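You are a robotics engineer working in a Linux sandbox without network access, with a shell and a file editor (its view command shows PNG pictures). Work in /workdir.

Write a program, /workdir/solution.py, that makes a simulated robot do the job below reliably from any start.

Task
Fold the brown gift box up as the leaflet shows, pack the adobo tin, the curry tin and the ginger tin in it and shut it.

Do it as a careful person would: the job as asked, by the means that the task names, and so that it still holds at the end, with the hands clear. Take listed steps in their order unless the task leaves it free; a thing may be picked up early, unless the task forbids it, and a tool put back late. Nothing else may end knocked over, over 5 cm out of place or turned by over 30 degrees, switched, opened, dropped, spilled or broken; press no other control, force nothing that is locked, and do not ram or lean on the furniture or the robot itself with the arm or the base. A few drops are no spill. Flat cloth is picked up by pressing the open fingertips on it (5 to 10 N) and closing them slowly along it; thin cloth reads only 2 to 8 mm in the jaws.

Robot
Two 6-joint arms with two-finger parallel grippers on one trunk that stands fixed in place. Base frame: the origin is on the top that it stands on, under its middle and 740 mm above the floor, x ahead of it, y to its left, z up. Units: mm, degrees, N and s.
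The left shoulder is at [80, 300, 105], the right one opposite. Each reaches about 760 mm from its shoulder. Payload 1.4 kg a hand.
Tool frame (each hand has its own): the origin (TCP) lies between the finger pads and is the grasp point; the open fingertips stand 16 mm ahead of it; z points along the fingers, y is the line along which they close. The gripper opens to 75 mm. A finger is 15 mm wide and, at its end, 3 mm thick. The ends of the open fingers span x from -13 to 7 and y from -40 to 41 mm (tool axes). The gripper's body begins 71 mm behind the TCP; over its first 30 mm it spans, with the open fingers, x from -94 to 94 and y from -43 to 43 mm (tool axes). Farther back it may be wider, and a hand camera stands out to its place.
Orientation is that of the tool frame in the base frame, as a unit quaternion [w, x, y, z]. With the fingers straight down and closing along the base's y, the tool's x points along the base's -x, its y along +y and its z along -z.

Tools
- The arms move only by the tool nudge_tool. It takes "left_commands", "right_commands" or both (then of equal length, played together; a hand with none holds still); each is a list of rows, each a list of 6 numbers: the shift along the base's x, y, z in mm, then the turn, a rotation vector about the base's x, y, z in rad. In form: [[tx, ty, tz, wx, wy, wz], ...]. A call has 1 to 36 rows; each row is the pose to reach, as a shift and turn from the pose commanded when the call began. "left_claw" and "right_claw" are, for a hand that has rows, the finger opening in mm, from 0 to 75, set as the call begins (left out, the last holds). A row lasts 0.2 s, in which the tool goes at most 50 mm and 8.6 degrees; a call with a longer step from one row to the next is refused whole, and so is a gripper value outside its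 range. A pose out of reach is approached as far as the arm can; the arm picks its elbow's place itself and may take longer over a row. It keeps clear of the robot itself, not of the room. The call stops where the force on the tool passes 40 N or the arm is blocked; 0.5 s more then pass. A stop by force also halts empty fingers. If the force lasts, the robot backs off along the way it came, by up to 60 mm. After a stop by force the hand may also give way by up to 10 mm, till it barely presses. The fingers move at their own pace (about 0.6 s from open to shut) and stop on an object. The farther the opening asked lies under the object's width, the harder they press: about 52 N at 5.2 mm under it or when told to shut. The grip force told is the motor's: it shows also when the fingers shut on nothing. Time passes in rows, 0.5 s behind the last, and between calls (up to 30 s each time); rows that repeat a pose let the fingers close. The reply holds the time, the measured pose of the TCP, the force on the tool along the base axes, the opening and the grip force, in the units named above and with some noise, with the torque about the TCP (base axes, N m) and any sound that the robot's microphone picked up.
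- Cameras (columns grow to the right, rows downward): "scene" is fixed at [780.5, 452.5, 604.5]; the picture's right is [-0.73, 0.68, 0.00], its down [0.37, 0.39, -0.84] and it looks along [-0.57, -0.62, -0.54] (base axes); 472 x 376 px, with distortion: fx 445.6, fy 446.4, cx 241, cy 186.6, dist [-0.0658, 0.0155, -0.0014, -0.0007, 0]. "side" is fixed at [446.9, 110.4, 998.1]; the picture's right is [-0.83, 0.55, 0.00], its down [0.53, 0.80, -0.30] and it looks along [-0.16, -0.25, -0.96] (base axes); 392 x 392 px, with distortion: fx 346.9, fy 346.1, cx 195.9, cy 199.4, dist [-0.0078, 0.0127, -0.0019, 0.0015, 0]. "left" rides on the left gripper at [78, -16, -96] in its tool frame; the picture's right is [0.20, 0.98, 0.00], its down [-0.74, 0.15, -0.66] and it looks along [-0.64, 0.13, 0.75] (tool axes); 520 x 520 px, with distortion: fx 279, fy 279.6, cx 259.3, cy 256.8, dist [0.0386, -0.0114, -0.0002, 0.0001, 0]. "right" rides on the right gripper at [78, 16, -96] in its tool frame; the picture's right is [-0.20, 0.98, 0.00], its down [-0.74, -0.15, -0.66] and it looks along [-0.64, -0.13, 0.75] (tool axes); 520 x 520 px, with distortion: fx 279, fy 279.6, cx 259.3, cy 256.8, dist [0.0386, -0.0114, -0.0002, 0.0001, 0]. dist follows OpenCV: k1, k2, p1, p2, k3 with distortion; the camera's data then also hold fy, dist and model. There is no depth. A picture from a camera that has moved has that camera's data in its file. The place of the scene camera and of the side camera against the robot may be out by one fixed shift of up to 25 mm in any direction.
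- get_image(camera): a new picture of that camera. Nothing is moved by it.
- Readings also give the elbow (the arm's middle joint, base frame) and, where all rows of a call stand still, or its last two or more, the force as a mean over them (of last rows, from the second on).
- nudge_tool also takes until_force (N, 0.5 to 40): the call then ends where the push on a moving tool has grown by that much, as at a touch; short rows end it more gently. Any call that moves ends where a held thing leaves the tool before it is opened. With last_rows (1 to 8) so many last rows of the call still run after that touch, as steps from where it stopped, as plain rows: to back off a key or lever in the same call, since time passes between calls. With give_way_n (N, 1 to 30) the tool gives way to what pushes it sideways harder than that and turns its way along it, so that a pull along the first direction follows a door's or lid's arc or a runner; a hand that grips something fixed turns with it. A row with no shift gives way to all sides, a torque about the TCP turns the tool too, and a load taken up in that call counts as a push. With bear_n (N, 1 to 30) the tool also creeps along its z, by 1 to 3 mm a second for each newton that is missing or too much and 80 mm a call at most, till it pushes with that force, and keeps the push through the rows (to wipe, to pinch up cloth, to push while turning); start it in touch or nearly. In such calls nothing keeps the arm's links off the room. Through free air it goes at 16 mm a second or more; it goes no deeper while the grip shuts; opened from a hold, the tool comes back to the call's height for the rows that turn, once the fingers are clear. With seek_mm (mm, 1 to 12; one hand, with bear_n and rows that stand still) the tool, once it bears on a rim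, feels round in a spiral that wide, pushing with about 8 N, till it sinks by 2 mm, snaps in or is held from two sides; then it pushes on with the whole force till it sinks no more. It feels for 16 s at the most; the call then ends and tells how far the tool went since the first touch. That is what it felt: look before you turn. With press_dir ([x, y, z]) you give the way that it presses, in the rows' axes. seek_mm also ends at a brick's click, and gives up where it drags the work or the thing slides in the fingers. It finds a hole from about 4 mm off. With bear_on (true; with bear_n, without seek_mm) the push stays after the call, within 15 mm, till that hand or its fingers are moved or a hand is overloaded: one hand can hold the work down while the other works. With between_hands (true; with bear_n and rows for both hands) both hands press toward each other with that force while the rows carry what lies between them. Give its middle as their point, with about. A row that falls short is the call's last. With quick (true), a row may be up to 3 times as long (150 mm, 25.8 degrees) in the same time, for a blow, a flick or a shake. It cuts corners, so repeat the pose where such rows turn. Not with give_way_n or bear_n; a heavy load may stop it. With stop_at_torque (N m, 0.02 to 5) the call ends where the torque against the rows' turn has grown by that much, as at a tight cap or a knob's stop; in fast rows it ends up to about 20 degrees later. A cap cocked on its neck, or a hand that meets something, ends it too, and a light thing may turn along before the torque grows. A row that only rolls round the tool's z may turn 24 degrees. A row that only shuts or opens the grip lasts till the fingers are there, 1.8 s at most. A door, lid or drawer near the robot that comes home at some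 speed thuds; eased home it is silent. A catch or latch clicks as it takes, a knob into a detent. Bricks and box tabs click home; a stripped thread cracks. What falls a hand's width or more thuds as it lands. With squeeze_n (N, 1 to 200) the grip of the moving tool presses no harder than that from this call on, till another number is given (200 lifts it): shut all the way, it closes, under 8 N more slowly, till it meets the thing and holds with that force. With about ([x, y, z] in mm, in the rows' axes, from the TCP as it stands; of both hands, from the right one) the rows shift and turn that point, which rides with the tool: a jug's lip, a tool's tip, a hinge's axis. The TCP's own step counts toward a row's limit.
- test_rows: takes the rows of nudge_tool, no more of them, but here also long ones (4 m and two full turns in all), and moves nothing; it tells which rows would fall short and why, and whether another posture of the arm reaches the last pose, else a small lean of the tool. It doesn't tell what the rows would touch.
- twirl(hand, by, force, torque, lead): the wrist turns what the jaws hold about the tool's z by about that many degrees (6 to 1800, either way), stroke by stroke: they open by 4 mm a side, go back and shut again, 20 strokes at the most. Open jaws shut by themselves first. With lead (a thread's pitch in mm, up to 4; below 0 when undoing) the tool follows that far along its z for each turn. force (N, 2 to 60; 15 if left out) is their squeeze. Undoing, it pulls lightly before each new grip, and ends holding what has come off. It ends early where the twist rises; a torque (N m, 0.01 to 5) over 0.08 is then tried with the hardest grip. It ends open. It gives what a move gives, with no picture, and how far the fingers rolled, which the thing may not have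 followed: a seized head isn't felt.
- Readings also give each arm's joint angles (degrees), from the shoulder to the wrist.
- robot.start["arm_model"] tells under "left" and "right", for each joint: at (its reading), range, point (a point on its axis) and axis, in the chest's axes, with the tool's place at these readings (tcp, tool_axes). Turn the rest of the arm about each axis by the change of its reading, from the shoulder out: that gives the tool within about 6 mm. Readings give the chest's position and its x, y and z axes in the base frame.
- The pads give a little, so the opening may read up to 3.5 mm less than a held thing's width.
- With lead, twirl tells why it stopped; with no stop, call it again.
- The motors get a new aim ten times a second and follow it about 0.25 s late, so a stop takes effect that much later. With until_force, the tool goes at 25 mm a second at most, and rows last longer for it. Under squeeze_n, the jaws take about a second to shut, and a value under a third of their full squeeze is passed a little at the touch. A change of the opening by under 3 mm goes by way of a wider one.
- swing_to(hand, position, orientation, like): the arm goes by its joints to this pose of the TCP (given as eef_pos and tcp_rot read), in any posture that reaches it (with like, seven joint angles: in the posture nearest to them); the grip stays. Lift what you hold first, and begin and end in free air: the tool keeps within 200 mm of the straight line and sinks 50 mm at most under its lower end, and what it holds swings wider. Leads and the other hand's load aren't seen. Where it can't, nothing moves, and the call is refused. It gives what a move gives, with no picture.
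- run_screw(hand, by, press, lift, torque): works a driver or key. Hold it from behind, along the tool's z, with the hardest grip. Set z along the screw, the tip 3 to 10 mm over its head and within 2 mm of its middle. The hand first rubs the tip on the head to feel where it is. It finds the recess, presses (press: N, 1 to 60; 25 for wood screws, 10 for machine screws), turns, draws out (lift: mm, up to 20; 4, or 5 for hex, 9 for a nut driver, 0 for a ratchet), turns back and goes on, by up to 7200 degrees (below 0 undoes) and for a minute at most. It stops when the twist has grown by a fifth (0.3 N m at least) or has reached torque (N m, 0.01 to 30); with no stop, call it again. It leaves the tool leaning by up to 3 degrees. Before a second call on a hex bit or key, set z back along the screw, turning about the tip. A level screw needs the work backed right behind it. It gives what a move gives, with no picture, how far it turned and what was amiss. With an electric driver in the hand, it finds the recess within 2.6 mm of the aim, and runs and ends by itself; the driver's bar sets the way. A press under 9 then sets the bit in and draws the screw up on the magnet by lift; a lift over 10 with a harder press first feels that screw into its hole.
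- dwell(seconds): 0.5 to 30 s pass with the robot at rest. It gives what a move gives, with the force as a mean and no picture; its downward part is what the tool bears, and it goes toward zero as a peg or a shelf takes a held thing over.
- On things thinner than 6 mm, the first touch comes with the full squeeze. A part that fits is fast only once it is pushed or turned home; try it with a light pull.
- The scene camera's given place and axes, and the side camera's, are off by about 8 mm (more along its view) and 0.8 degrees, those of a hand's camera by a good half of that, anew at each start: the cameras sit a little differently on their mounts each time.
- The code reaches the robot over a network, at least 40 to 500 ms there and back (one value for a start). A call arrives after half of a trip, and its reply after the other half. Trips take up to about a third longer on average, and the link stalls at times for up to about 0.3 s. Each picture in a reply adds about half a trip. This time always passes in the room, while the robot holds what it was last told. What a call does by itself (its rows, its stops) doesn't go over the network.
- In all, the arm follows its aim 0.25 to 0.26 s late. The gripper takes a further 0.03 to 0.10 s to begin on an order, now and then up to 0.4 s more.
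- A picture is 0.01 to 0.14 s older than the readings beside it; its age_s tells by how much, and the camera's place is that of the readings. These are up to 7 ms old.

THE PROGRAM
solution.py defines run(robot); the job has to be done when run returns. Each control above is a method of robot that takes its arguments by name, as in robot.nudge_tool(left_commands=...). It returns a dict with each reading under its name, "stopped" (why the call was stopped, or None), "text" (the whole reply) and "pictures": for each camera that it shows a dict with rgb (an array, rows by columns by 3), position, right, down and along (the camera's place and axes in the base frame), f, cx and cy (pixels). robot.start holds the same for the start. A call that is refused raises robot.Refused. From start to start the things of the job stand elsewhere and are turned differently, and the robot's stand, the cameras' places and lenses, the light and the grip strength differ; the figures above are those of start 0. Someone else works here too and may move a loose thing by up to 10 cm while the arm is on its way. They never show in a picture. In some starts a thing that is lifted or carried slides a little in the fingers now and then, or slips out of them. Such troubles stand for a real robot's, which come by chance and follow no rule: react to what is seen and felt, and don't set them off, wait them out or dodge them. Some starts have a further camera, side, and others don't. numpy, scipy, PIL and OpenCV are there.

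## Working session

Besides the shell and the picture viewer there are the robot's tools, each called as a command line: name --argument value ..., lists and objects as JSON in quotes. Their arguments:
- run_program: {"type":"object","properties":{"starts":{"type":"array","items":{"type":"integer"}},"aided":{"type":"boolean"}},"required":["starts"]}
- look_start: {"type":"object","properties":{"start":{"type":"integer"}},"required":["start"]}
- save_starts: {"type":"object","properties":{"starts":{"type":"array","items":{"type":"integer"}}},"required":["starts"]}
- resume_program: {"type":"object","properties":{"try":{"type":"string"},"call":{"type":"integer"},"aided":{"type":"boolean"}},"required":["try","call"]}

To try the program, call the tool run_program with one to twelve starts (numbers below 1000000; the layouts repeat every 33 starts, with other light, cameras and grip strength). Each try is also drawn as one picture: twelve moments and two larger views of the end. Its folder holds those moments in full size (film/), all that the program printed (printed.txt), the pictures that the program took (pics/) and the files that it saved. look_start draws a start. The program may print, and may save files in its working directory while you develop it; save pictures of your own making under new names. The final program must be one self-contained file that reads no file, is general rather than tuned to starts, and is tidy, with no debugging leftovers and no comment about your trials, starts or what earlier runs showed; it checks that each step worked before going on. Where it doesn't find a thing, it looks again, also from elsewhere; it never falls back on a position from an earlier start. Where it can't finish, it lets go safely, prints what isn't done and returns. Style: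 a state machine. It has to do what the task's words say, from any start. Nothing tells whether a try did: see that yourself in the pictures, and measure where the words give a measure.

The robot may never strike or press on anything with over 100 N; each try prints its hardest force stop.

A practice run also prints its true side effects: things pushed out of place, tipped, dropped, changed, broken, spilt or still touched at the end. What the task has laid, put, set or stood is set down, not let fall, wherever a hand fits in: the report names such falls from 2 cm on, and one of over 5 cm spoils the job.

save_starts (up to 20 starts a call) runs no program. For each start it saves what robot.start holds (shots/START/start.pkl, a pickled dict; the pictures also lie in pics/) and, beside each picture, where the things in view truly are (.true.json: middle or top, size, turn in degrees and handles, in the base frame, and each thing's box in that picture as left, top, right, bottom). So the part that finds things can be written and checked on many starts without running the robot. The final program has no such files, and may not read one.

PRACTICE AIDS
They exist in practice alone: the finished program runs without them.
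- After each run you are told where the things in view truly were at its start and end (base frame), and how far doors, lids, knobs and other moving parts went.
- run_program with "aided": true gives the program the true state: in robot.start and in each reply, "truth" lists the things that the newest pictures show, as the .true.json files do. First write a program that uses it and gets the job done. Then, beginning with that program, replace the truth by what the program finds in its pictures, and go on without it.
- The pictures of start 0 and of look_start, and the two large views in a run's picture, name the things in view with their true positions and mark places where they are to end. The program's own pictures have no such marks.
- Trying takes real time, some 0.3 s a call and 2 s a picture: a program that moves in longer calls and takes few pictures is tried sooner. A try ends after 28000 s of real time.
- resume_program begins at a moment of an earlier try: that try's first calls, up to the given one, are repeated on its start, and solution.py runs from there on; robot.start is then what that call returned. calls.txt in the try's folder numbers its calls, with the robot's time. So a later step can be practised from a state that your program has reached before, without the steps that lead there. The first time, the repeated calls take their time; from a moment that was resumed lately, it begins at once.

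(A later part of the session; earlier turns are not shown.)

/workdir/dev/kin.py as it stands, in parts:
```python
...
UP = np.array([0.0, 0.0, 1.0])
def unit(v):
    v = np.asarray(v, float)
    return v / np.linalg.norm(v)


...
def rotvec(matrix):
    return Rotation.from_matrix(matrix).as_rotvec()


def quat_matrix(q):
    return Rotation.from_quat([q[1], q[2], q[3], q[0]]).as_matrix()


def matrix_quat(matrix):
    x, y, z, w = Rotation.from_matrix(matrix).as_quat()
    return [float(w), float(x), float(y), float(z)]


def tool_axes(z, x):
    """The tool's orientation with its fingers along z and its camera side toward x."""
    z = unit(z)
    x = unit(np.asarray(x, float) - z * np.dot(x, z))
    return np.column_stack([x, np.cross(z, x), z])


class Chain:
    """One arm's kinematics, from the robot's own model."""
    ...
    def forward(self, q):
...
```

```bash
cd /workdir; cat > dev/cam.py <<'E'
import cv2


class View:
    """A picture with its camera model."""

    def __init__(self, picture):
        self.rgb = np.ascontiguousarray(picture["rgb"])
        self.place = np.array(picture["position"], float)
        axes = np.column_stack([picture["right"], picture["down"], picture["along"]])
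        self.axes = Rotation.from_matrix(axes).as_matrix()
        self.matrix = np.array([[picture["f"], 0, picture["cx"]],
                                [0, picture.get("fy", picture["f"]), picture["cy"]], [0, 0, 1.0]])
        self.dist = np.array(picture.get("dist", np.zeros(5)), float)

    def project(self, points):
        local = (np.asarray(points, float) - self.place) @ self.axes
        depth = np.maximum(local[..., 2], 1.0)
        x, y = local[..., 0] / depth, local[..., 1] / depth
        r2 = np.minimum(x * x + y * y, 2.5)
        k1, k2, p1, p2, k3 = self.dist
        gain = 1 + r2 * (k1 + r2 * (k2 + r2 * k3))
        xd = x * gain + 2 * p1 * x * y + p2 * (r2 + 2 * x * x)
        yd = y * gain + 2 * p2 * x * y + p1 * (r2 + 2 * y * y)
        return np.stack([self.matrix[0, 0] * xd + self.matrix[0, 2], self.matrix[1, 1] * yd + self.matrix[1, 2]], -1)

    def rays(self, pixels):
        flat = cv2.undistortPoints(np.asarray(pixels, float).reshape(-1, 1, 2), self.matrix, self.dist)[:, 0]
        return np.column_stack([flat, np.ones(len(flat))]) @ self.axes.T

    def on_plane(self, pixels, z):
        rays = self.rays(pixels)
        return self.place + rays * ((z - self.place[2]) / rays[:, 2])[:, None]
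E
cat > dev/base.py <<'E'
import sys,os,pickle,json,glob
exec(open('/workdir/dev/kin.py').read()); exec(open('/workdir/dev/cam.py').read())
np.set_printoptions(suppress=True,precision=1,linewidth=160)
def shot(s): return pickle.load(open(f'/workdir/shots/{s}/start.pkl','rb'))
def truth(s):
    th={}
    for f in glob.glob(f'/workdir/shots/{s}/pics/*.true.json'):
        for t in json.load(open(f))['things']: th[t['name']]=t
    return th
E
python3 - <<'E'
exec(open('dev/base.py').read())
s=shot(0); a=View(s['pictures']['scene']); b=View(s['pictures']['side'])
print('leaflet BL',b.on_plane([[723/3,234/3]],0), 'table corner',b.on_plane([[118/3,180/3],[690/3,1100/3]],0),'pole',b.on_plane([[915/3,560/3]],30))
print(a.on_plane([[57/3,460/3],[1120/3,590/3]],0))
# top-down rectified views
def rect(v,x0=-450,x1=650,y0=-800,y1=900,sc=0.5):
    X,Y=np.meshgrid(np.arange(x1,x0,-1/sc),np.arange(y1,y0,-1/sc),indexing='ij')
    px=v.project(np.stack([X,Y,0*X],-1)).astype(np.float32)
    return cv2.remap(v.rgb,px[...,0],px[...,1],cv2.INTER_CUBIC)[...,::-1].copy()
ims=[]
for n in (0,1,5,12,15,24):
    im=rect(View(shot(n)['pictures']['side']))
    for x in range(-400,601,100):
        cv2.line(im,(0,(650-x)//2),(10,(650-x)//2),(0,255,255)); cv2.putText(im,str(x),(12,(650-x)//2+4),0,.35,(0,255,255))
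    for y in range(-700,801,100):
        cv2.line(im,((900-y)//2,0),((900-y)//2,10),(0,255,255)); cv2.putText(im,str(y),((900-y)//2-10,22),0,.35,(0,255,255))
    ims.append(im)
cv2.imwrite('tmp/a.png',np.vstack([np.hstack(ims[i:i+2]) for i in (0,2,4)]))
E
```

```text
leaflet BL [[ -86.8 -421.6    0. ]] table corner [[ 449.9 -864.     0. ]
 [ 456.6  286.9    0. ]] pole [[-8.5  5.4 30. ]]
[[ 484.8 -811.9    0. ]
 [ -71.8   13.1    0. ]]
```

View /workdir/tmp/a.png

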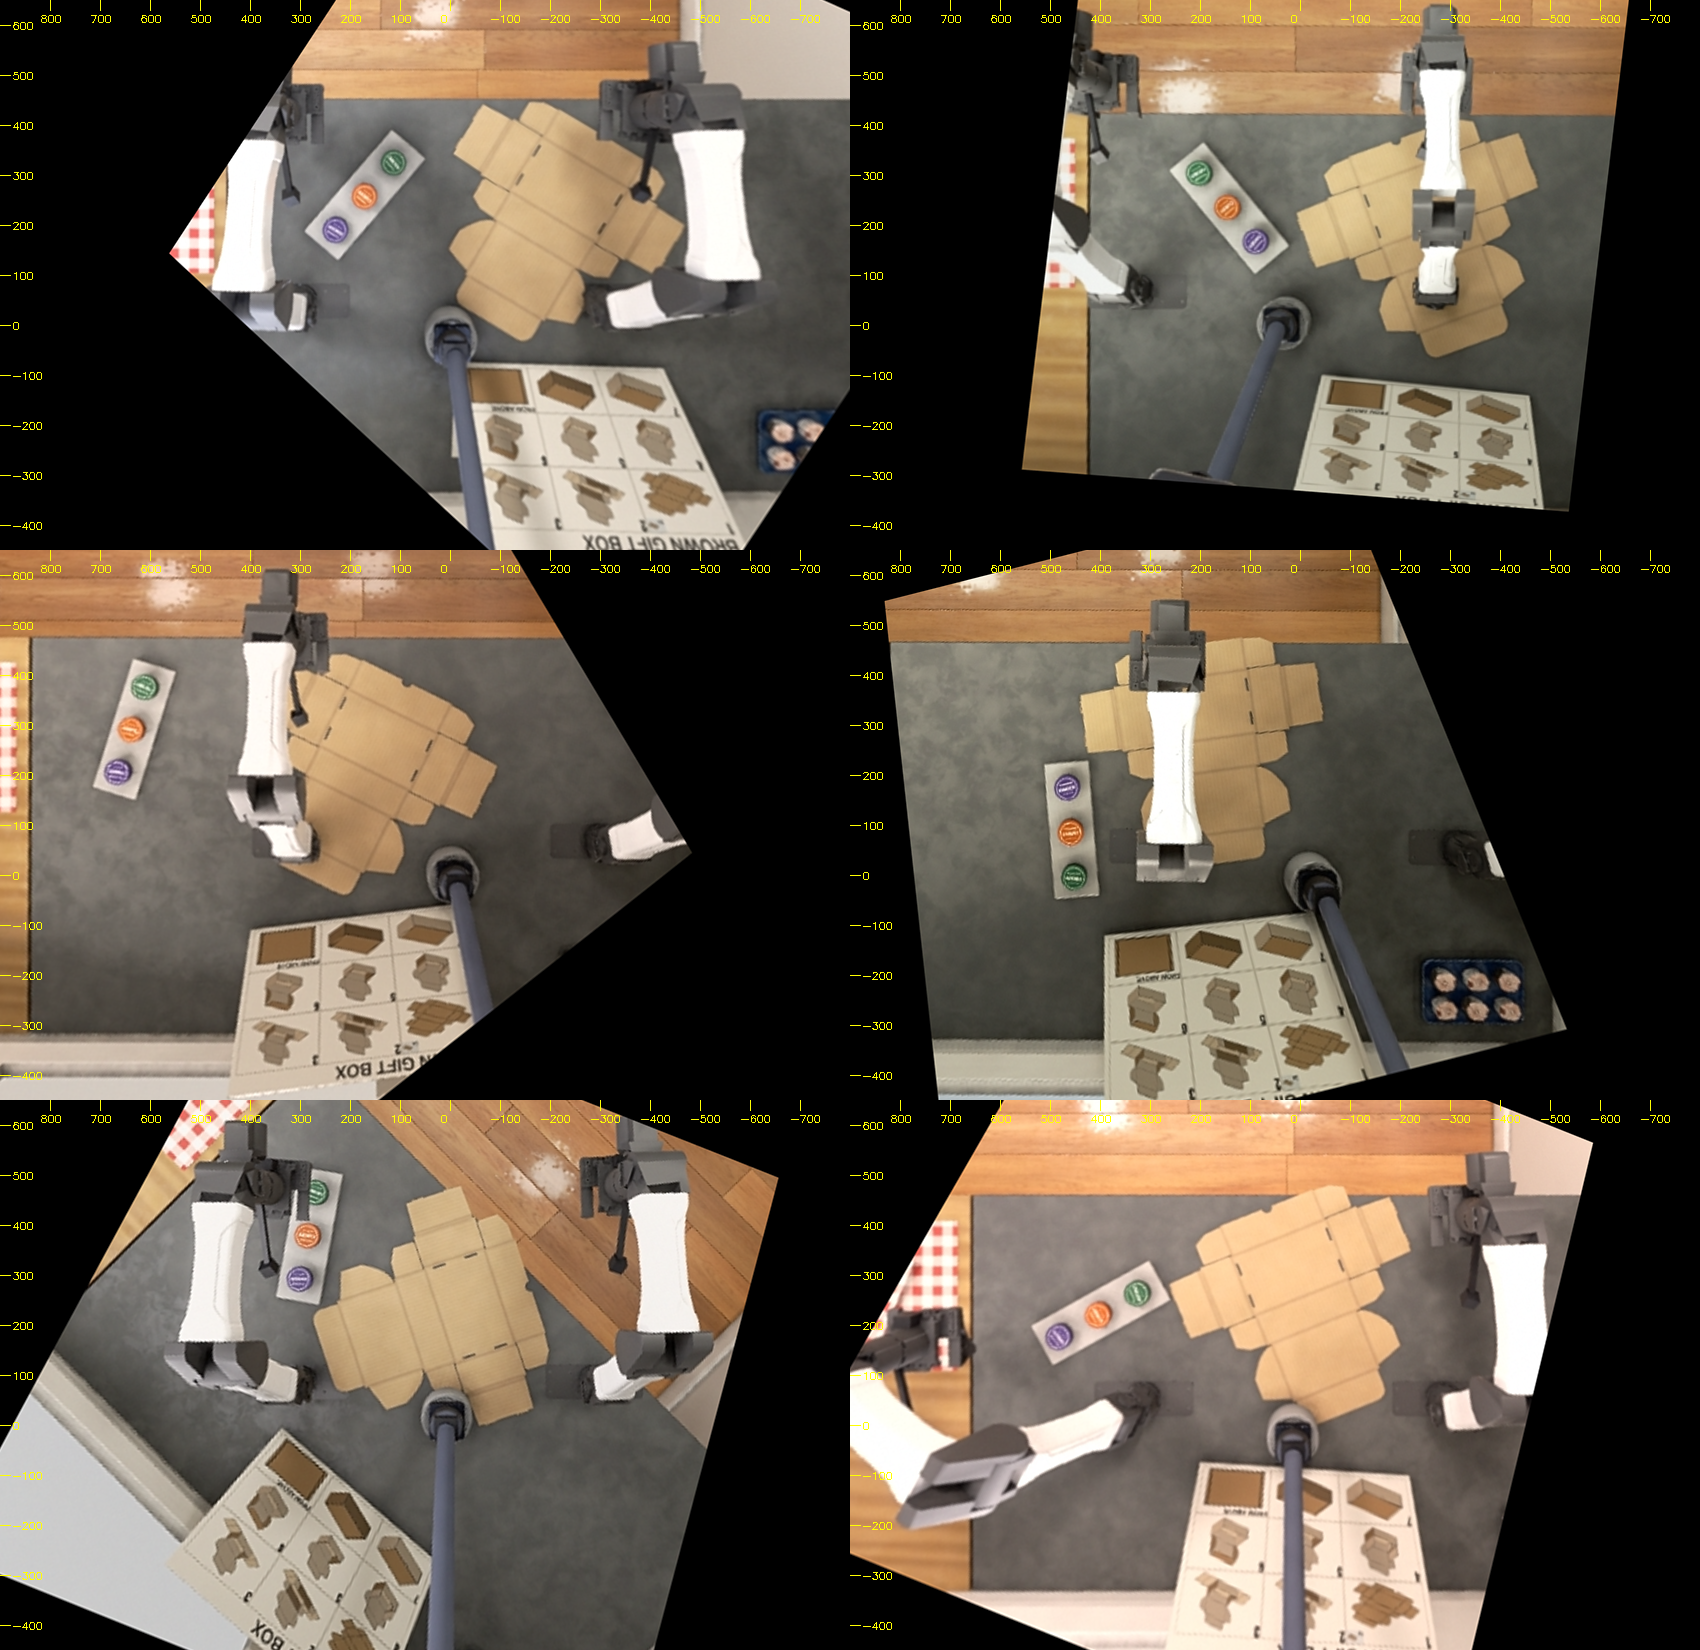

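```bash
cd /workdir; cat > dev/xlib.py <<'E'
import json
np.set_printoptions(suppress=True, precision=1, linewidth=200)
HANDS = ("left", "right")


def blend(a, b, t):
    return a[0] + (b[0] - a[0]) * t, Rotation.from_rotvec(rotvec(b[1] @ a[1].T) * t).as_matrix() @ a[1]


class X:
    def __init__(self, robot):
        self.robot = robot
        self.now = robot.start
        self.cmd = {h: self.pose(h) for h in HANDS}
        self.truth = {}
        self.chain = {h: Chain(robot.start["arm_model"][h], np.array([0, 0, 105.])) for h in HANDS} if "arm_model" in robot.start else None
        self.n = 0
        self.take(robot.start)

    def take(self, reply):
        if "left_eef_pos" in reply:
            self.now = reply
        for t in reply.get("truth", []) or []:
            self.truth[t["name"].replace("brown gift box ", "")] = t
        return reply

    def pose(self, h):
        return np.array(self.now[h + "_eef_pos"], float), quat_matrix(self.now[h + "_tcp_rot"])

    def q(self, h):
        return np.array(self.now[h + "_joint angles"], float)[list(Chain.JOINTS)]

    def force(self, h):
        return np.array(self.now[h + "_wrist_force"], float)

    def play(self, paths, claws=None, **kw):
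        n = max(len(p) for p in paths.values())
        for i in range(0, n, 36):
            args = dict(kw)
            ends = {}
            for h, path in paths.items():
                path = (list(path) + [path[-1]] * n)[i:min(n, i + 36)]
                p0, r0 = self.cmd[h]
                args[h + "_commands"] = [[float(v) for v in np.r_[p - p0, rotvec(r @ r0.T)]] for p, r in path]
                ends[h] = path[-1]
                if claws and h in claws and i == 0:
                    args[h + "_claw"] = claws[h]
            reply = self.take(self.robot.nudge_tool(**args))
            self.n += 1
            if reply["stopped"]:
                print("STOPPED", reply["stopped"])
                for h in paths:
                    self.cmd[h] = self.pose(h)
                return reply
            self.cmd.update(ends)
        return reply

    def route(self, h, poses, mm=25, deg=6):
        out, a = [], self.cmd[h]
        for b in poses:
            b = (np.array(b[0], float), b[1])
            n = max(1, math.ceil(np.linalg.norm(b[0] - a[0]) / mm), math.ceil(np.degrees(np.linalg.norm(rotvec(b[1] @ a[1].T))) / deg))
            out += [blend(a, b, (i + 1) / n) for i in range(n)]
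            a = b
        return out

    def go(self, h, *poses, mm=25, deg=6, claw=None, **kw):
        return self.play({h: self.route(h, poses, mm, deg)}, None if claw is None else {h: claw}, **kw)

    def both(self, left, right, mm=25, deg=6, claws=None, **kw):
        return self.play({"left": self.route("left", left, mm, deg), "right": self.route("right", right, mm, deg)}, claws, **kw)

    def by(self, h, d, **kw):
        return self.go(h, (self.cmd[h][0] + np.array(d, float), self.cmd[h][1]), **kw)

    def claw(self, h, gap, rows=4, **kw):
        return self.play({h: [self.cmd[h]] * rows}, {h: gap}, **kw)

    def settle(self, h, p, r, times=2):
        for _ in range(times):
            mp, mr = self.pose(h)
            self.go(h, (self.cmd[h][0] + p - mp, r @ mr.T @ self.cmd[h][1]))

    def swing(self, h, p, r, like=None):
        kw = {} if like is None else {"like": [float(v) for v in (like[0], like[1], 0, *like[2:])]}
        reply = self.take(self.robot.swing_to(hand=h, position=[float(v) for v in p], orientation=matrix_quat(r), **kw))
        self.cmd[h] = (np.array(p, float), r)
        return reply

    def pic(self, cam):
        reply = self.take(self.robot.get_image(camera=cam))
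        return View(reply["pictures"][cam])

    def show(self, tag, *hands):
        for h in hands or HANDS:
            p, r = self.pose(h)
            print(f"{tag} t={self.now['clock']:.1f} {h[0]} p={p} err={p - self.cmd[h][0]} rerr={np.degrees(rotvec(r @ self.cmd[h][1].T))} F={self.force(h)} gap={self.now[h + '_finger_gap']} g={self.now[h + '_grasp_force']} q={self.q(h).round()}")

    def angles(self, tag=""):
        b = self.truth["brown gift box"]
        print(tag, "BOX", b["centre"], b["yaw"], b["tilt"], {k: t["now"] for k, t in self.truth.items() if "now" in t and abs(t["now"]) > 0.5})

    def box(self):
        b = self.truth["brown gift box"]
        yaw = math.radians(b["yaw"])
        f = np.array([math.sin(yaw), -math.cos(yaw), 0])
        return np.array([*b["centre"][:2], 0.0]), np.column_stack([f, np.cross(UP, f), UP])
E
cat > dev/mk.sh <<'E'
#!/bin/bash
cd /workdir; cat dev/kin.py dev/cam.py dev/xlib.py "$@" > solution.py; python3 -c "import ast;ast.parse(open('solution.py').read())"
E
chmod +x dev/mk.sh
python3 - <<'E'
exec(open('dev/base.py').read())
s=shot(0)
c=Chain(s['arm_model']['right'],np.array([0,0,105.]))
camp=np.array([78,16,-96.]); along=unit([-0.64,-0.13,0.75])
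rng=np.random.default_rng(0)
for tgt in ([-170,-300,170],[-170,-150,170]):
  best=[]
  for i in range(30000):
    q=np.array([rng.uniform(-60,60),*rng.uniform(c.range[1:,0]+8,c.range[1:,1]-8)])
    p,r,P,A=c.forward(q)
    cp=p+r@camp; a=r@along
    d=np.array(tgt)-cp; D=np.linalg.norm(d)
    ang=np.degrees(np.arccos(a@d/D))
    # image upper part is free of fingers
    up=-(r@np.array([-0.74,-0.15,-0.66]))
    aim=unit(a+0.4*up)
    ang=np.degrees(np.arccos(aim@d/D))
    if p[2]>150 and cp[2]>150 and P[3:,2].min()>200 and p[0]>-20 and cp[0]>0 and ang<15: best.append((D,ang,q,p,cp))
  best.sort(key=lambda t:t[0])
  for b in best[:4]: print(b)
E
```

```text
(no output)
```

```bash
cd /workdir; python3 - <<'E'
exec(open('dev/base.py').read())
s=shot(0)
c=Chain(s['arm_model']['right'],np.array([0,0,105.]))
camp=np.array([78,16,-96.]); along=unit([-0.64,-0.13,0.75])
rng=np.random.default_rng(0)
S=[]
for i in range(40000):
    q=rng.uniform(c.range[:,0]+8,c.range[:,1]-8); q[0]=rng.uniform(-140,100)
    p,r,P,A=c.forward(q); S.append((q,p,r,P))
for tgt in ([-170,-300,170],[-170,-150,170]):
  best=[]
  for q,p,r,P in S:
    cp=p+r@camp; a=r@along
    d=np.array(tgt)-cp; D=np.linalg.norm(d)
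    up=-(r@np.array([-0.74,-0.15,-0.66]))
    aim=unit(a+0.3*up)
    ang=np.degrees(np.arccos(aim@d/D))
    if p[2]>200 and cp[2]>200 and P[2:,2].min()>200 and p[0]>-60 and cp[0]>-20 and ang<25 and P[2:,0].min()>-50: best.append((round(D),round(ang),q,p,cp))
  best.sort(key=lambda t:t[0])
  for b in best[:6]: print(b)
  print()
E
```

```text
(286, 21, array([ 74.3, -49.5, 122.2,  79.8,  41.8, -72.7]), array([   0.9, -155.3,  208.8]), array([ 103.8, -225.4,  201.7]))
```

```bash
cd /workdir; cat > dev/e1.py <<'E'

def run(robot):
    x = X(robot)
    print(list(robot.start.keys()))
    x.show("start")
    r = x.by("right", [0, 0, 0]); print(r["text"]); print(list(r.keys()), list(r["pictures"]))
    x.show("zero")
    x.by("right", [0, 0, 30]); x.show("up30")
    x.by("right", [0, 0, -30]); x.show("dn30")
    c = x.chain["right"]
    for q in ([74.3, -49.5, 122.2, 79.8, 41.8, -72.7], [74.3, -49.5, 122.2, 79.8, 21.8, -72.7], [60, -49.5, 112.2, 79.8, 21.8, -92.7]):
        p, r, _, _ = c.forward(q)
        try:
            rep = x.swing("right", p, r, q)
        except robot.Refused as e:
            print("refused", e); continue
        x.show("swing", "right")
        x.pic("right")
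    x.pic("scene")
    print(robot.test_rows(left_commands=[[0, -300, 0, 0, 0, 0], [200, -300, 0, 0, 0, 0]]))
E
dev/mk.sh dev/e1.py
```

```text
(no output)
```

run_program --starts '[0]' --aided true

```text
start 0: the program ran to its end; ended at 7 s after 11 calls; force stops 0; side effects: none; picture: runs/003_start0/film.png
truly, at the start (base frame, mm): brown gift box middle [286.0, -243.0, 2.0], turned 59.0 degrees; adobo tin middle [342.0, 112.0, 17.0], turned 40.0 degrees; brown gift box inside top [282.0, -241.0, 3.0], turned 59.0 degrees; curry tin middle [276.0, 170.0, 17.0], turned 49.0 degrees; ginger tin middle [209.0, 227.0, 17.0], turned 58.0 degrees; brown gift box front wall middle [368.0, -292.0, 2.0], turned to 0.0 degrees (shut 90.0, open 0.0); brown gift box right front ear middle [433.0, -181.0, 2.0], turned to -0.0 degrees (shut 90.0, open 0.0); brown gift box left front ear middle [301.0, -402.0, 2.0], turned to -0.0 degrees (shut 90.0, open 0.0); white tin board middle [276.0, 170.0, 4.0], turned 49.0 degrees; brown gift box right outer wall middle [355.0, -126.0, 2.0], turned to 0.0 degrees (shut 90.0, open 0.0); brown gift box left outer wall middle [216.0, -359.0, 2.0], turned to 0.0 degrees (shut 90.0, open 0.0); brown gift box right wall top middle [374.0, -95.0, 2.0], turned to 0.0 degrees (shut 90.0, open 0.0); brown gift box back wall middle [203.0, -193.0, 2.0], turned to -0.0 degrees (shut 90.0, open 0.0); brown gift box left wall top middle [197.0, -390.0, 2.0], turned to 0.0 degrees (shut 90.0, open 0.0); brown gift box right inner wall middle [392.0, -65.0, 2.0], turned to 0.0 degrees (shut 90.0, open 0.0); brown gift box right back ear middle [270.0, -83.0, 2.0], turned to 0.0 degrees (shut 90.0, open 0.0)
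truly, at the end (base frame, mm): brown gift box middle [286.0, -243.0, 2.0], turned 59.0 degrees; adobo tin middle [342.0, 112.0, 17.0], turned 40.0 degrees; brown gift box inside top [282.0, -241.0, 3.0], turned 59.0 degrees; curry tin middle [276.0, 170.0, 17.0], turned 49.0 degrees; ginger tin middle [209.0, 227.0, 17.0], turned 58.0 degrees; white tin board middle [276.0, 170.0, 4.0], turned 49.0 degrees; gift box leaflet middle [-164.0, -219.0, 133.0], turned 88.0 degrees; brown gift box tuck flap middle [43.0, -97.0, 2.0], turned to -0.0 degrees (shut 90.0, open 0.0); brown gift box lid middle [121.0, -144.0, 2.0], turned to 0.0 degrees (shut 90.0, open 0.0); brown gift box left lid wing middle [61.0, -244.0, 2.0], turned to 0.0 degrees (shut 90.0, open 0.0); brown gift box right lid wing middle [180.0, -44.0, 2.0], turned to 0.0 degrees (shut 90.0, open 0.0); brown gift box back wall middle [203.0, -193.0, 2.0], turned to -0.0 degrees (shut 90.0, open 0.0); brown gift box left back ear middle [138.0, -304.0, 2.0], turned to 0.0 degrees (shut 90.0, open 0.0); brown gift box right inner wall middle [392.0, -65.0, 2.0], turned to 0.0 degrees (shut 90.0, open 0.0); brown gift box right back ear middle [270.0, -83.0, 2.0], turned to 0.0 degrees (shut 90.0, open 0.0); brown gift box right wall top middle [374.0, -95.0, 2.0], turned to 0.0 degrees (shut 90.0, open 0.0)
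truly, parts that move: brown gift box front wall turns from 90 (shut) to 0 (open) degrees: 0 at the start, 0 to 0 on the way, 0 at the end; brown gift box right front ear turns from 90 (shut) to 0 (open) degrees: -0 at the start, -0 to -0 on the way, -0 at the end; brown gift box left front ear turns from 90 (shut) to 0 (open) degrees: -0 at the start, -0 to -0 on the way, -0 at the end; brown gift box right outer wall turns from 90 (shut) to 0 (open) degrees: 0 at the start, 0 to 0 on the way, 0 at the end; brown gift box left outer wall turns from 90 (shut) to 0 (open) degrees: 0 at the start, 0 to 0 on the way, 0 at the end; brown gift box right wall top turns from 90 (shut) to 0 (open) degrees: 0 at the start, 0 to 0 on the way, 0 at the end; brown gift box back wall turns from 90 (shut) to 0 (open) degrees: -0 at the start, -0 to -0 on the way, -0 at the end; brown gift box left wall top turns from 90 (shut) to 0 (open) degrees: 0 at the start, 0 to 0 on the way, 0 at the end
.0, 3.0], 'size': [162.0, 101.0], 'yaw': 59.0}, {'name': 'curry tin', 'centre': [276.0, 170.0, 17.0], 'size': [51.0, 51.0, 18.0], 'yaw': 49.0, 'tilt': 0, 'foot_top_z': [8.0, 26.0]}, {'name': 'ginger tin', 'centre': [209.0, 227.0, 17.0], 'size': [51.0, 51.0, 18.0], 'yaw': 58.0, 'tilt': 0, 'foot_top_z': [8.0, 26.0]}, {'name': 'white tin board', 'centre': [276.0, 170.0, 4.0], 'size': [90.0, 270.0, 8.0], 'yaw': 49.0, 'tilt': 0, 'foot_top_z': [0.0, 8.0]}, {'name': 'gift box leaflet', 'centre': [-164.0, -219.0, 133.0], 'size': [420.0, 193.0, 265.0], 'yaw': 88.0, 'tilt': 0, 'foot_top_z': [0.0, 265.0]}, {'name': 'brown gift box tuck flap', 'centre': [43.0, -97.0, 2.0], 'handles': [[25.0, -87.0, 2.0]], 'moves': 'turns', 'axis': [0.51, 0.86, 0.0], 'pivot': [68.0, -112.0, 2.0], 'now': -0.0, 'shut_open':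 [90.0, 0.0]}, {'name': 'brown gift box lid', 'centre': [121.0, -144.0, 2.0], 'moves': 'turns', 'axis': [0.51, 0.86, 0.0], 'pivot': [175.0, -176.0, 2.0], 'now': 0.0, 'shut_open': [90.0, 0.0]}, {'name': 'brown gift box left lid wing', 'centre': [61.0, -244.0, 2.0], 'handles': [[37.0, -257.0, 2.0]], 'moves': 'turns', 'axis': [-0.86, 0.51, 0.0], 'pivot': [76.0, -224.0, 2.0], 'now': 0.0, 'shut_open': [90.0, 0.0]}, {'name': 'brown gift box right lid wing', 'centre': [180.0, -44.0, 2.0], 'handles': [[181.0, -17.0, 2.0]], 'moves': 'turns', 'axis': [0.86, -0.51, 0.0], 'pivot': [170.0, -66.0, 2.0], 'now': 0.0, 'shut_open': [90.0, 0.0]}, {'name': 'brown gift box back wall', 'centre': [203.0, -193.0, 2.0], 'moves': 'turns', 'axis': [0.51, 0.86, 0.0], 'pivot': [231.0, -210.0, 2.0], 'now': -0.0, 'shut_open': [90.0, 0.0]}, {'name': 'brown gift box left back ear', 'centre': [138.0, -304.0, 2.0], 'handles': [[129.0, -326.0, 2.0]], 'moves': 'turns', 'axis': [-0.86, 0.51, 0.0], 'pivot': [151.0, -278.0, 2.0], 'now': 0.0, 'shut_open': [90.0, 0.0]}, {'name': 'brown gift box right inner wall', 'centre': [392.0, -65.0, 2.0], 'handles': [[404.0, -44.0, 2.0]], 'moves': 'turns', 'axis': [0.86, -0.51, 0.0], 'pivot': [376.0, -92.0, 2.0], 'now': 0.0, 'shut_open': [90.0, 0.0]}, {'name': 'brown gift box right back ear', 'centre': [270.0, -83.0, 2.0], 'handles': [[285.0, -65.0, 2.0]], 'moves': 'turns', 'axis': [0.86, -0.51, 0.0], 'pivot': [253.0, -107.0, 2.0], 'now': 0.0, 'shut_open': [90.0, 0.0]}, {'name': 'brown gift box right wall top', 'centre': [374.0, -95.0, 2.0], 'moves': 'turns', 'axis': [0.86, -0.51, 0.0], 'pivot': [372.0, -98.0, 2.0], 'now': 0.0, 'shut_open': [90.0, 0.0]}], 'pictures': {}}
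```

```bash
cd /workdir; ls runs/003_start0 runs/003_start0/*/; cut -c1-420 runs/003_start0/printed.txt; cat runs/003_start0/calls.txt | cut -c1-200
```

```text
runs/003_start0:
calls.txt
film
film.png
pics
printed.txt
solution.py

runs/003_start0/film/:
00_0s.png
01_0s.png
02_5s.png
03_5s.png
04_5s.png
05_5s.png
06_7s.png
07_7s.png
08_7s.png
09_7s.png
10_7s.png
11_7s.png

runs/003_start0/pics/:
000_left.json
000_left.png
000_right.json
000_right.png
000_scene.json
000_scene.png
000_side.json
000_side.png
005_right.json
005_right.png
008_right.json
008_right.png
010_right.json
010_right.png
011_scene.json
011_scene.png
['stopped', 'text', 'clock', 'left_eef_pos', 'left_tcp_rot', 'left_wrist_force', 'left_wrist_torque', 'left_finger_gap', 'left_grasp_force', 'left_joint angles', 'left_elbow', 'right_eef_pos', 'right_tcp_rot', 'right_wrist_force', 'right_wrist_torque', 'right_finger_gap', 'right_grasp_force', 'right_joint angles', 'right_elbow', 'chest position', 'chest axes', 'truth', 'pictures', 'arm_model']
start t=0.0 l p=[397.6 294.4 115. ] err=[0. 0. 0.] rerr=[0. 0. 0.] F=[-0.1 -0.5  0.3] gap=74.9 g=0.0 q=[ 0. 25. 77. 79. 89.  1.]
start t=0.0 r p=[ 398.9 -294.4  124.5] err=[0. 0. 0.] rerr=[0. 0. 0.] F=[ 0.   0.4 -0.1] gap=75.1 g=0.0 q=[ 0. 26. 74. 82. 89.  1.]
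clock: 0.8
left_eef_pos: [397.6, 294.1, 115.0]
left_tcp_rot: [-0.002, -0.003, 1.0, -0.006]
left_wrist_force: [-0.6, 0.0, 0.0]
left_mean force: [-0.07, 0.08, -0.02]
left_wrist_torque: [-0.01, -0.03, -0.01]
left_finger_gap: 74.9
left_grasp_force: 0.0
left_joint angles: [0.5, 24.7, 0.0, 76.8, 78.7, 89.3, 0.9]
left_elbow: [189.0, 298.3, 343.2]
right_eef_pos: [398.9, -294.2, 124.4]
right_tcp_rot: [-0.004, 0.003, 1.0, 0.006]
right_wrist_force: [0.1, 0.5, 0.2]
right_mean force: [-0.45, 0.23, -0.27]
right_wrist_torque: [-0.02, -0.04, 0.02]
right_finger_gap: 75.1
right_grasp_force: 0.0
right_joint angles: [0.5, 25.5, 0.0, 73.5, 81.5, 89.3, 0.8]
right_elbow: [193.0, -298.8, 344.3]
right joints allow a turn about the tool's z of: [120.0, -120.0]
chest position: [0.1, 0.0, 104.9]
chest axes: [[1.0, 0.0, 0.0], [0.0, 1.0, 0.0], [0.0, 0.0, 1.0]]
['stopped', 'text', 'clock', 'left_eef_pos', 'left_tcp_rot', 'left_wrist_force', 'left_mean force', 'left_wrist_torque', 'left_finger_gap', 'left_grasp_force', 'left_joint angles', 'left_elbow', 'right_eef_pos', 'right_tcp_rot', 'right_wrist_force', 'right_mean force', 'right_wrist_torque', 'right_finger_gap', 'right_grasp_force', 'right_joint angles', 'right_elbow', "right joints allow a turn about the tool's z of",
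zero t=0.8 l p=[397.6 294.1 115. ] err=[ 0.  -0.3  0. ] rerr=[0. 0. 0.] F=[-0.6  0.   0. ] gap=74.9 g=0.0 q=[ 0. 25. 77. 79. 89.  1.]
zero t=0.8 r p=[ 398.9 -294.2  124.4] err=[ 0.   0.2 -0.1] rerr=[ 0.1 -0.  -0. ] F=[0.1 0.5 0.2] gap=75.1 g=0.0 q=[ 0. 26. 74. 82. 89.  1.]
up30 t=1.8 l p=[397.6 294.1 115. ] err=[ 0.  -0.3  0. ] rerr=[0. 0. 0.] F=[ 0.6 -0.1 -0.2] gap=74.9 g=0.1 q=[ 0. 25. 77. 79. 89.  1.]
up30 t=1.8 r p=[ 403.7 -294.   151.7] err=[ 4.8  0.4 -2.8] rerr=[ 0.1 -2.2 -0. ] F=[-5.3 -0.1 -3.6] gap=75.1 g=0.0 q=[ 1. 25. 67. 86. 89.  1.]
dn30 t=2.8 l p=[397.6 294.1 115. ] err=[ 0.  -0.3  0. ] rerr=[0. 0. 0.] F=[-0.4  0.4  0.2] gap=74.9 g=0.0 q=[ 0. 25. 77. 79. 89.  1.]
dn30 t=2.8 r p=[ 395.4 -294.2  127.6] err=[-3.5  0.2  3.1] rerr=[0.  0.8 0. ] F=[2.2 0.9 1.5] gap=75.1 g=0.0 q=[ 0. 26. 73. 83. 89.  1.]
swing t=4.4 r p=[   7.9 -152.6  210.5] err=[6.9 2.6 1.6] rerr=[-1.3 -0.8 -3.8] F=[-0.1 -0.3  1.6] gap=75.1 g=0.0 q=[ 75. -49. 121.  78.  45. -68.]
swing t=5.4 r p=[ -36.2 -157.2  236.6] err=[ 9.2  4.8 -9. ] rerr=[-0.7 -3.1 -3. ] F=[-0.5  0.3 -2.2] gap=75.1 g=0.1 q=[ 74. -50. 123.  78.  26. -70.]
swing t=6.4 r p=[   6.5 -117.5  305.8] err=[ 6.9 10.9  2.4] rerr=[ 1.1 -0.5 -1. ] F=[-2.2  2.6 -1.3] gap=75.1 g=0.0 q=[ 60. -49. 113.  74.  23. -90.]
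{'stopped': None, 'text': 'left hand would fall short: row 1, 2 (row 1: joint 4 at its end (1 is at the shoulder); short by 70.0 mm and 0.0 degrees; no clear posture reaches the last pose from here)', 'left hand would fall short': 'row 1, 2 (row 1: joint 4 at its end (1 is at the shoulder); short by 70.0 mm and 0.0 degrees; no clear posture reaches the last pose from here)', 'truth': [{'name': 'brown gift box', 'cent
1 0.8 s nudge_tool
2 1.8 s nudge_tool
3 2.8 s nudge_tool
4 4.4 s swing_to
5 4.5 s get_image
6 5.4 s swing_to
7 5.4 s get_image
8 6.4 s swing_to
9 6.5 s get_image
10 6.5 s get_image
11 6.6 s test_rows
```

```bash
cd /workdir; python3 - <<'E'
import cv2,numpy as np
ims=[cv2.resize(cv2.imread(f'runs/003_start0/pics/{n}_right.png'),None,fx=1.3,fy=1.3,interpolation=cv2.INTER_CUBIC) for n in ('005','008','010')]
cv2.imwrite('tmp/a.png',np.hstack(ims))
E
```

```text
(no output)
```

View /workdir/tmp/a.png

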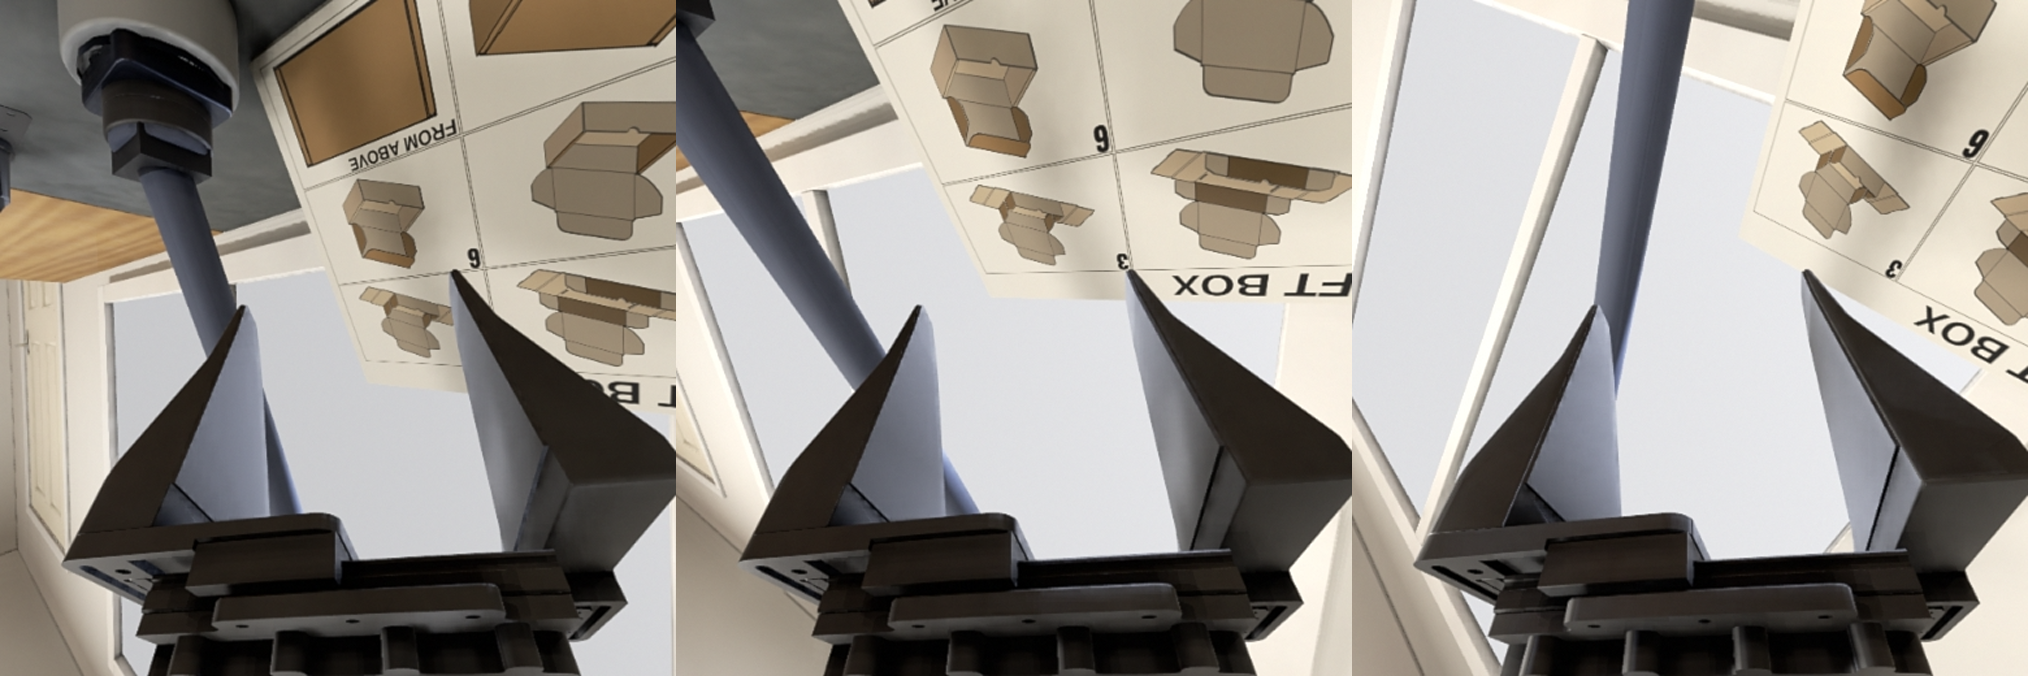

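```bash
cd /workdir
cat > dev/mont.py <<'E'
import sys,glob,cv2,numpy as np,os
d=sys.argv[1]
if d=='last': d=sorted(glob.glob('/workdir/runs/*'))[-1]
elif not os.path.isdir(d): d=glob.glob(f'/workdir/runs/{int(d):03d}_*')[0]
cams=sys.argv[2].split(','); cols=int(sys.argv[3]); w=int(sys.argv[4])
lo,hi=(int(sys.argv[5]),int(sys.argv[6])) if len(sys.argv)>6 else (1,9999)
crop=list(map(int,sys.argv[7:11])) if len(sys.argv)>10 else None
fs=[f for f in sorted(glob.glob(d+'/pics/*.png')) if os.path.basename(f)[:-4].split('_')[1] in cams and lo<=int(os.path.basename(f).split('_')[0])<=hi]
ims=[]
for f in fs:
    im=cv2.imread(f)
    if crop and ('scene' in f or 'side' in f): im=im[crop[1]:crop[3],crop[0]:crop[2]]
    im=cv2.resize(im,(w,int(w*im.shape[0]/im.shape[1])),interpolation=cv2.INTER_CUBIC if w>im.shape[1] else cv2.INTER_AREA)
    cv2.putText(im,os.path.basename(f)[:-4],(4,16),0,.55,(0,0,255),2); ims.append(im)
h=max(i.shape[0] for i in ims)
ims=[np.pad(i,((0,h-i.shape[0]),(0,0),(0,0))) for i in ims]
while len(ims)%cols: ims.append(ims[0]*0)
cv2.imwrite('/workdir/tmp/a.png',np.vstack([np.hstack(ims[i:i+cols]) for i in range(0,len(ims),cols)]))
print(d,len(fs))
E
cat > dev/e2.py <<'E'

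def run(robot):
    x = X(robot)
    c, B = x.box(); f, u = B[:, 0], B[:, 1]
    P = lambda a, b, z: c + B @ [a, b, z]
    # left hand holds the base down
    p = P(0, 60, 100); rad = unit((p - [60, 300, 0]) * [1, 1, 0])
    Rl = tool_axes(-UP + 0.2 * rad, -rad)
    x.claw("left", 0, 1)
    x.swing("left", p, Rl); x.show("L", "left")
    x.go("left", (P(0, 60, 40), Rl)); x.show("L", "left")
    r = x.go("left", (P(0, 60, -20), Rl), mm=5, until_force=8); x.show("Ltouch", "left")
    x.claw("left", 0, 3); x.show("Lrest", "left")
    x.by("left", [0, 0, -10]); x.show("Lpress", "left")
    t = math.radians(45)
    Rr = tool_axes(u * math.sin(t) - UP * math.cos(t), -f)
    tip = np.array([-3, -39, 16.])
    if (Rr @ tip)[2] > (Rr @ (tip * [1, -1, 1]))[2]: tip = tip * [1, -1, 1]
    T = lambda a, b, z: (P(a, b, z) - Rr @ tip, Rr)
    x.go("right", T(-20, -255, 60)); x.settle("right", *T(-20, -255, 40)); x.show("R", "right")
    x.pic("right")
    for i in range(7):
        x.by("right", [0, 0, -8]); x.show("Rdn", "right")
    x.pic("right"); x.pic("scene")
    for i in range(5):
        x.by("right", u * 8); x.show("Rin", "right"); x.angles()
    x.pic("right"); x.pic("scene")
    for i in range(5):
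        x.by("right", u * 3 + UP * 10); x.show("Rup", "right"); x.angles()
    x.pic("right"); x.pic("scene"); x.angles()
E
dev/mk.sh dev/e2.py
```

```text
(no output)
```

run_program --starts '[24]' --aided true

```text
start 24: the program ran to its end; ended at 30 s after 33 calls; force stops 0; side effects: gift box is still touched; picture: runs/004_start24/film.png
truly, at the start (base frame, mm): brown gift box middle [325.0, 6.0, 2.0], turned 112.0 degrees; adobo tin middle [277.0, 308.0, 17.0], turned 20.0 degrees; brown gift box inside top [321.0, 4.0, 3.0], turned 112.0 degrees; curry tin middle [234.0, 385.0, 17.0], turned 29.0 degrees; ginger tin middle [192.0, 462.0, 17.0], turned 38.0 degrees; brown gift box left inner wall middle [401.0, -187.0, 2.0], turned to 0.0 degrees (shut 90.0, open 0.0); brown gift box left wall top middle [388.0, -154.0, 2.0], turned to 0.0 degrees (shut 90.0, open 0.0); brown gift box left outer wall middle [375.0, -121.0, 2.0], turned to 0.0 degrees (shut 90.0, open 0.0); brown gift box left back ear middle [284.0, -149.0, 2.0], turned to 0.0 degrees (shut 90.0, open 0.0); brown gift box left front ear middle [461.0, -79.0, 2.0], turned to -0.0 degrees (shut 90.0, open 0.0); white tin board middle [234.0, 385.0, 4.0], turned 29.0 degrees; brown gift box left lid wing middle [189.0, -173.0, 2.0], turned to 0.0 degrees (shut 90.0, open 0.0); brown gift box back wall middle [235.0, -30.0, 2.0], turned to -0.0 degrees (shut 90.0, open 0.0); brown gift box front wall middle [414.0, 41.0, 2.0], turned to 0.0 degrees (shut 90.0, open 0.0); brown gift box lid middle [147.0, -65.0, 2.0], turned to -0.0 degrees (shut 90.0, open 0.0); brown gift box tuck flap middle [62.0, -99.0, 2.0], turned to -0.0 degrees (shut 90.0, open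 0.0)
truly, at the end (base frame, mm): brown gift box middle [323.0, 8.0, 2.0], turned 111.0 degrees; adobo tin middle [277.0, 308.0, 17.0], turned 20.0 degrees; brown gift box inside top [319.0, 7.0, 3.0], turned 111.0 degrees; curry tin middle [234.0, 385.0, 17.0], turned 29.0 degrees; ginger tin middle [192.0, 462.0, 17.0], turned 38.0 degrees; brown gift box left inner wall middle [397.0, -185.0, 2.0], turned to -0.0 degrees (shut 90.0, open 0.0); brown gift box left wall top middle [385.0, -152.0, 2.0], turned to -0.0 degrees (shut 90.0, open 0.0); brown gift box right outer wall middle [274.0, 135.0, 2.0], turned to 0.0 degrees (shut 90.0, open 0.0); brown gift box left outer wall middle [372.0, -119.0, 2.0], turned to 0.0 degrees (shut 90.0, open 0.0); brown gift box right wall top middle [262.0, 169.0, 2.0], turned to -0.0 degrees (shut 90.0, open 0.0); brown gift box front wall middle [413.0, 43.0, 2.0], turned to 0.0 degrees (shut 90.0, open 0.0); brown gift box right front ear middle [366.0, 162.0, 2.0], turned to 0.0 degrees (shut 90.0, open 0.0); brown gift box left back ear middle [280.0, -146.0, 2.0], turned to 0.0 degrees (shut 90.0, open 0.0); brown gift box back wall middle [233.0, -27.0, 2.0], turned to 0.0 degrees (shut 90.0, open 0.0); brown gift box right back ear middle [188.0, 94.0, 2.0], turned to 0.0 degrees (shut 90.0, open 0.0); brown gift box right inner wall middle [249.0, 201.0, 2.0], turned to -0.0 degrees (shut 90.0, open 0.0)
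truly, parts that move: brown gift box left inner wall turns from 90 (shut) to 0 (open) degrees: 0 at the start, 0 to 0 on the way, -0 at the end; brown gift box left wall top turns from 90 (shut) to 0 (open) degrees: 0 at the start, 0 to 0 on the way, -0 at the end; brown gift box left outer wall turns from 90 (shut) to 0 (open) degrees: 0 at the start, 0 to 0.1 on the way, 0 at the end; brown gift box left back ear turns from 90 (shut) to 0 (open) degrees: 0 at the start, 0 to 0 on the way, 0 at the end; brown gift box left front ear turns from 90 (shut) to 0 (open) degrees: -0 at the start, -0 to -0 on the way, -0 at the end; brown gift box left lid wing turns from 90 (shut) to 0 (open) degrees: 0 at the start, 0 to 0 on the way, 0 at the end; brown gift box back wall turns from 90 (shut) to 0 (open) degrees: -0 at the start, -0 to -0 on the way, 0 at the end; brown gift box front wall turns from 90 (shut) to 0 (open) degrees: 0 at the start, 0 to 0 on the way, 0 at the end
1] err=[  1.2 -30.5  40.6] rerr=[-25.2  -8.3 -11.4] F=[1.  1.4 2.3] gap=74.9 g=0.2 q=[ -2.  38.  77.  82.  54. -27.]
Rdn t=18.2 r p=[ 389.  -230.1   56.2] err=[  0.7 -30.9  40.7] rerr=[-25.2  -8.2 -11.3] F=[0.5 0.9 1.6] gap=74.9 g=0.0 q=[ -2.  38.  78.  80.  54. -27.]
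Rdn t=19.1 r p=[ 388.8 -230.1   48.6] err=[  0.5 -30.9  41.1] rerr=[-25.1  -8.1 -11.3] F=[-1.3  0.8  1.4] gap=74.9 g=0.1 q=[ -2.  39.  80.  79.  54. -27.]
Rdn t=19.9 r p=[ 389.4 -230.2   40.6] err=[  1.1 -31.   41.1] rerr=[-25.1  -8.1 -11.3] F=[0.5 1.8 2.2] gap=74.9 g=0.0 q=[ -2.  40.  80.  78.  54. -27.]
Rin t=21.1 r p=[ 390.2 -228.    39.2] err=[  4.9 -36.2  39.7] rerr=[-25.1  -8.5 -11.1] F=[ 7.2 -3.2  6.4] gap=75.0 g=0.1 q=[ -2.  40.  80.  77.  54. -27.]
 BOX [325.0, 6.0, 2.0] 112.0 0 {}
Rin t=22.0 r p=[ 390.  -226.7   39.1] err=[  7.7 -42.3  39.6] rerr=[-25.3  -8.9 -11.9] F=[ 5.7 -5.8  6.9] gap=75.1 g=0.0 q=[ -2.  38.  82.  76.  54. -26.]
 BOX [325.0, 6.0, 2.0] 112.0 0 {}
Rin t=22.9 r p=[ 389.2 -225.1   38.8] err=[  9.9 -48.1  39.3] rerr=[-25.9  -9.7 -12.5] F=[ 6.1 -6.5  6.4] gap=75.1 g=0.1 q=[ -1.  37.  83.  74.  54. -24.]
 BOX [325.0, 6.0, 2.0] 112.0 0 {}
Rin t=23.8 r p=[ 387.6 -220.    38.5] err=[ 11.3 -50.5  39. ] rerr=[-26.8 -10.3 -12.3] F=[ 6.4 -6.1  6.1] gap=75.1 g=0.0 q=[ -0.  36.  85.  72.  55. -23.]
 BOX [325.0, 6.0, 2.0] 112.0 0 {}
Rin t=24.6 r p=[ 386.2 -214.4   38.4] err=[ 12.9 -52.3  38.9] rerr=[-27.  -10.5 -12.5] F=[ 6.2 -7.4  8.6] gap=75.1 g=0.0 q=[  1.  35.  86.  71.  55. -22.]
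 BOX [325.0, 6.0, 2.0] 112.0 0 {}
Rup t=25.8 r p=[ 382.2 -203.8   39.5] err=[ 10.  -44.5  30. ] rerr=[-26.3 -10.2 -11.7] F=[ 4.2 -5.2  3.6] gap=75.1 g=0.1 q=[  2.  35.  86.  71.  54. -21.]
 BOX [324.0, 6.0, 2.0] 112.0 0 {}
Rup t=26.7 r p=[ 381.5 -203.5   40.4] err=[ 10.4 -46.9  20.9] rerr=[-26.3 -10.2 -11.7] F=[ 3.1 -3.5 -0.7] gap=75.1 g=0.4 q=[  2.  35.  86.  71.  54. -21.]
 BOX [324.0, 7.0, 2.0] 111.0 0 {}
Rup t=27.5 r p=[ 380.1 -202.1   41.5] err=[ 10.1 -48.3  12. ] rerr=[-26.6  -9.9 -11.4] F=[ 3.2 -4.8 -3.1] gap=75.1 g=0.1 q=[  2.  35.  86.  71.  54. -21.]
 BOX [324.0, 8.0, 2.0] 111.0 0 {}
Rup t=28.4 r p=[ 367.5 -187.2   55.9] err=[ -1.3 -36.2  16.4] rerr=[-25.2  -6.7 -10.8] F=[ 0.1 -0.3 -2.1] gap=75.1 g=0.1 q=[  4.  34.  86.  74.  52. -20.]
 BOX [323.0, 8.0, 2.0] 111.0 0 {}
Rup t=29.2 r p=[ 368.3 -184.4   66.6] err=[  0.6 -36.2  17.1] rerr=[-25.2  -6.9 -10.9] F=[ 1.  -0.1 -2.3] gap=75.1 g=0.0 q=[  4.  33.  85.  76.  52. -19.]
 BOX [323.0, 8.0, 2.0] 111.0 0 {}
 BOX [323.0, 8.0, 2.0] 111.0 0 {}
```

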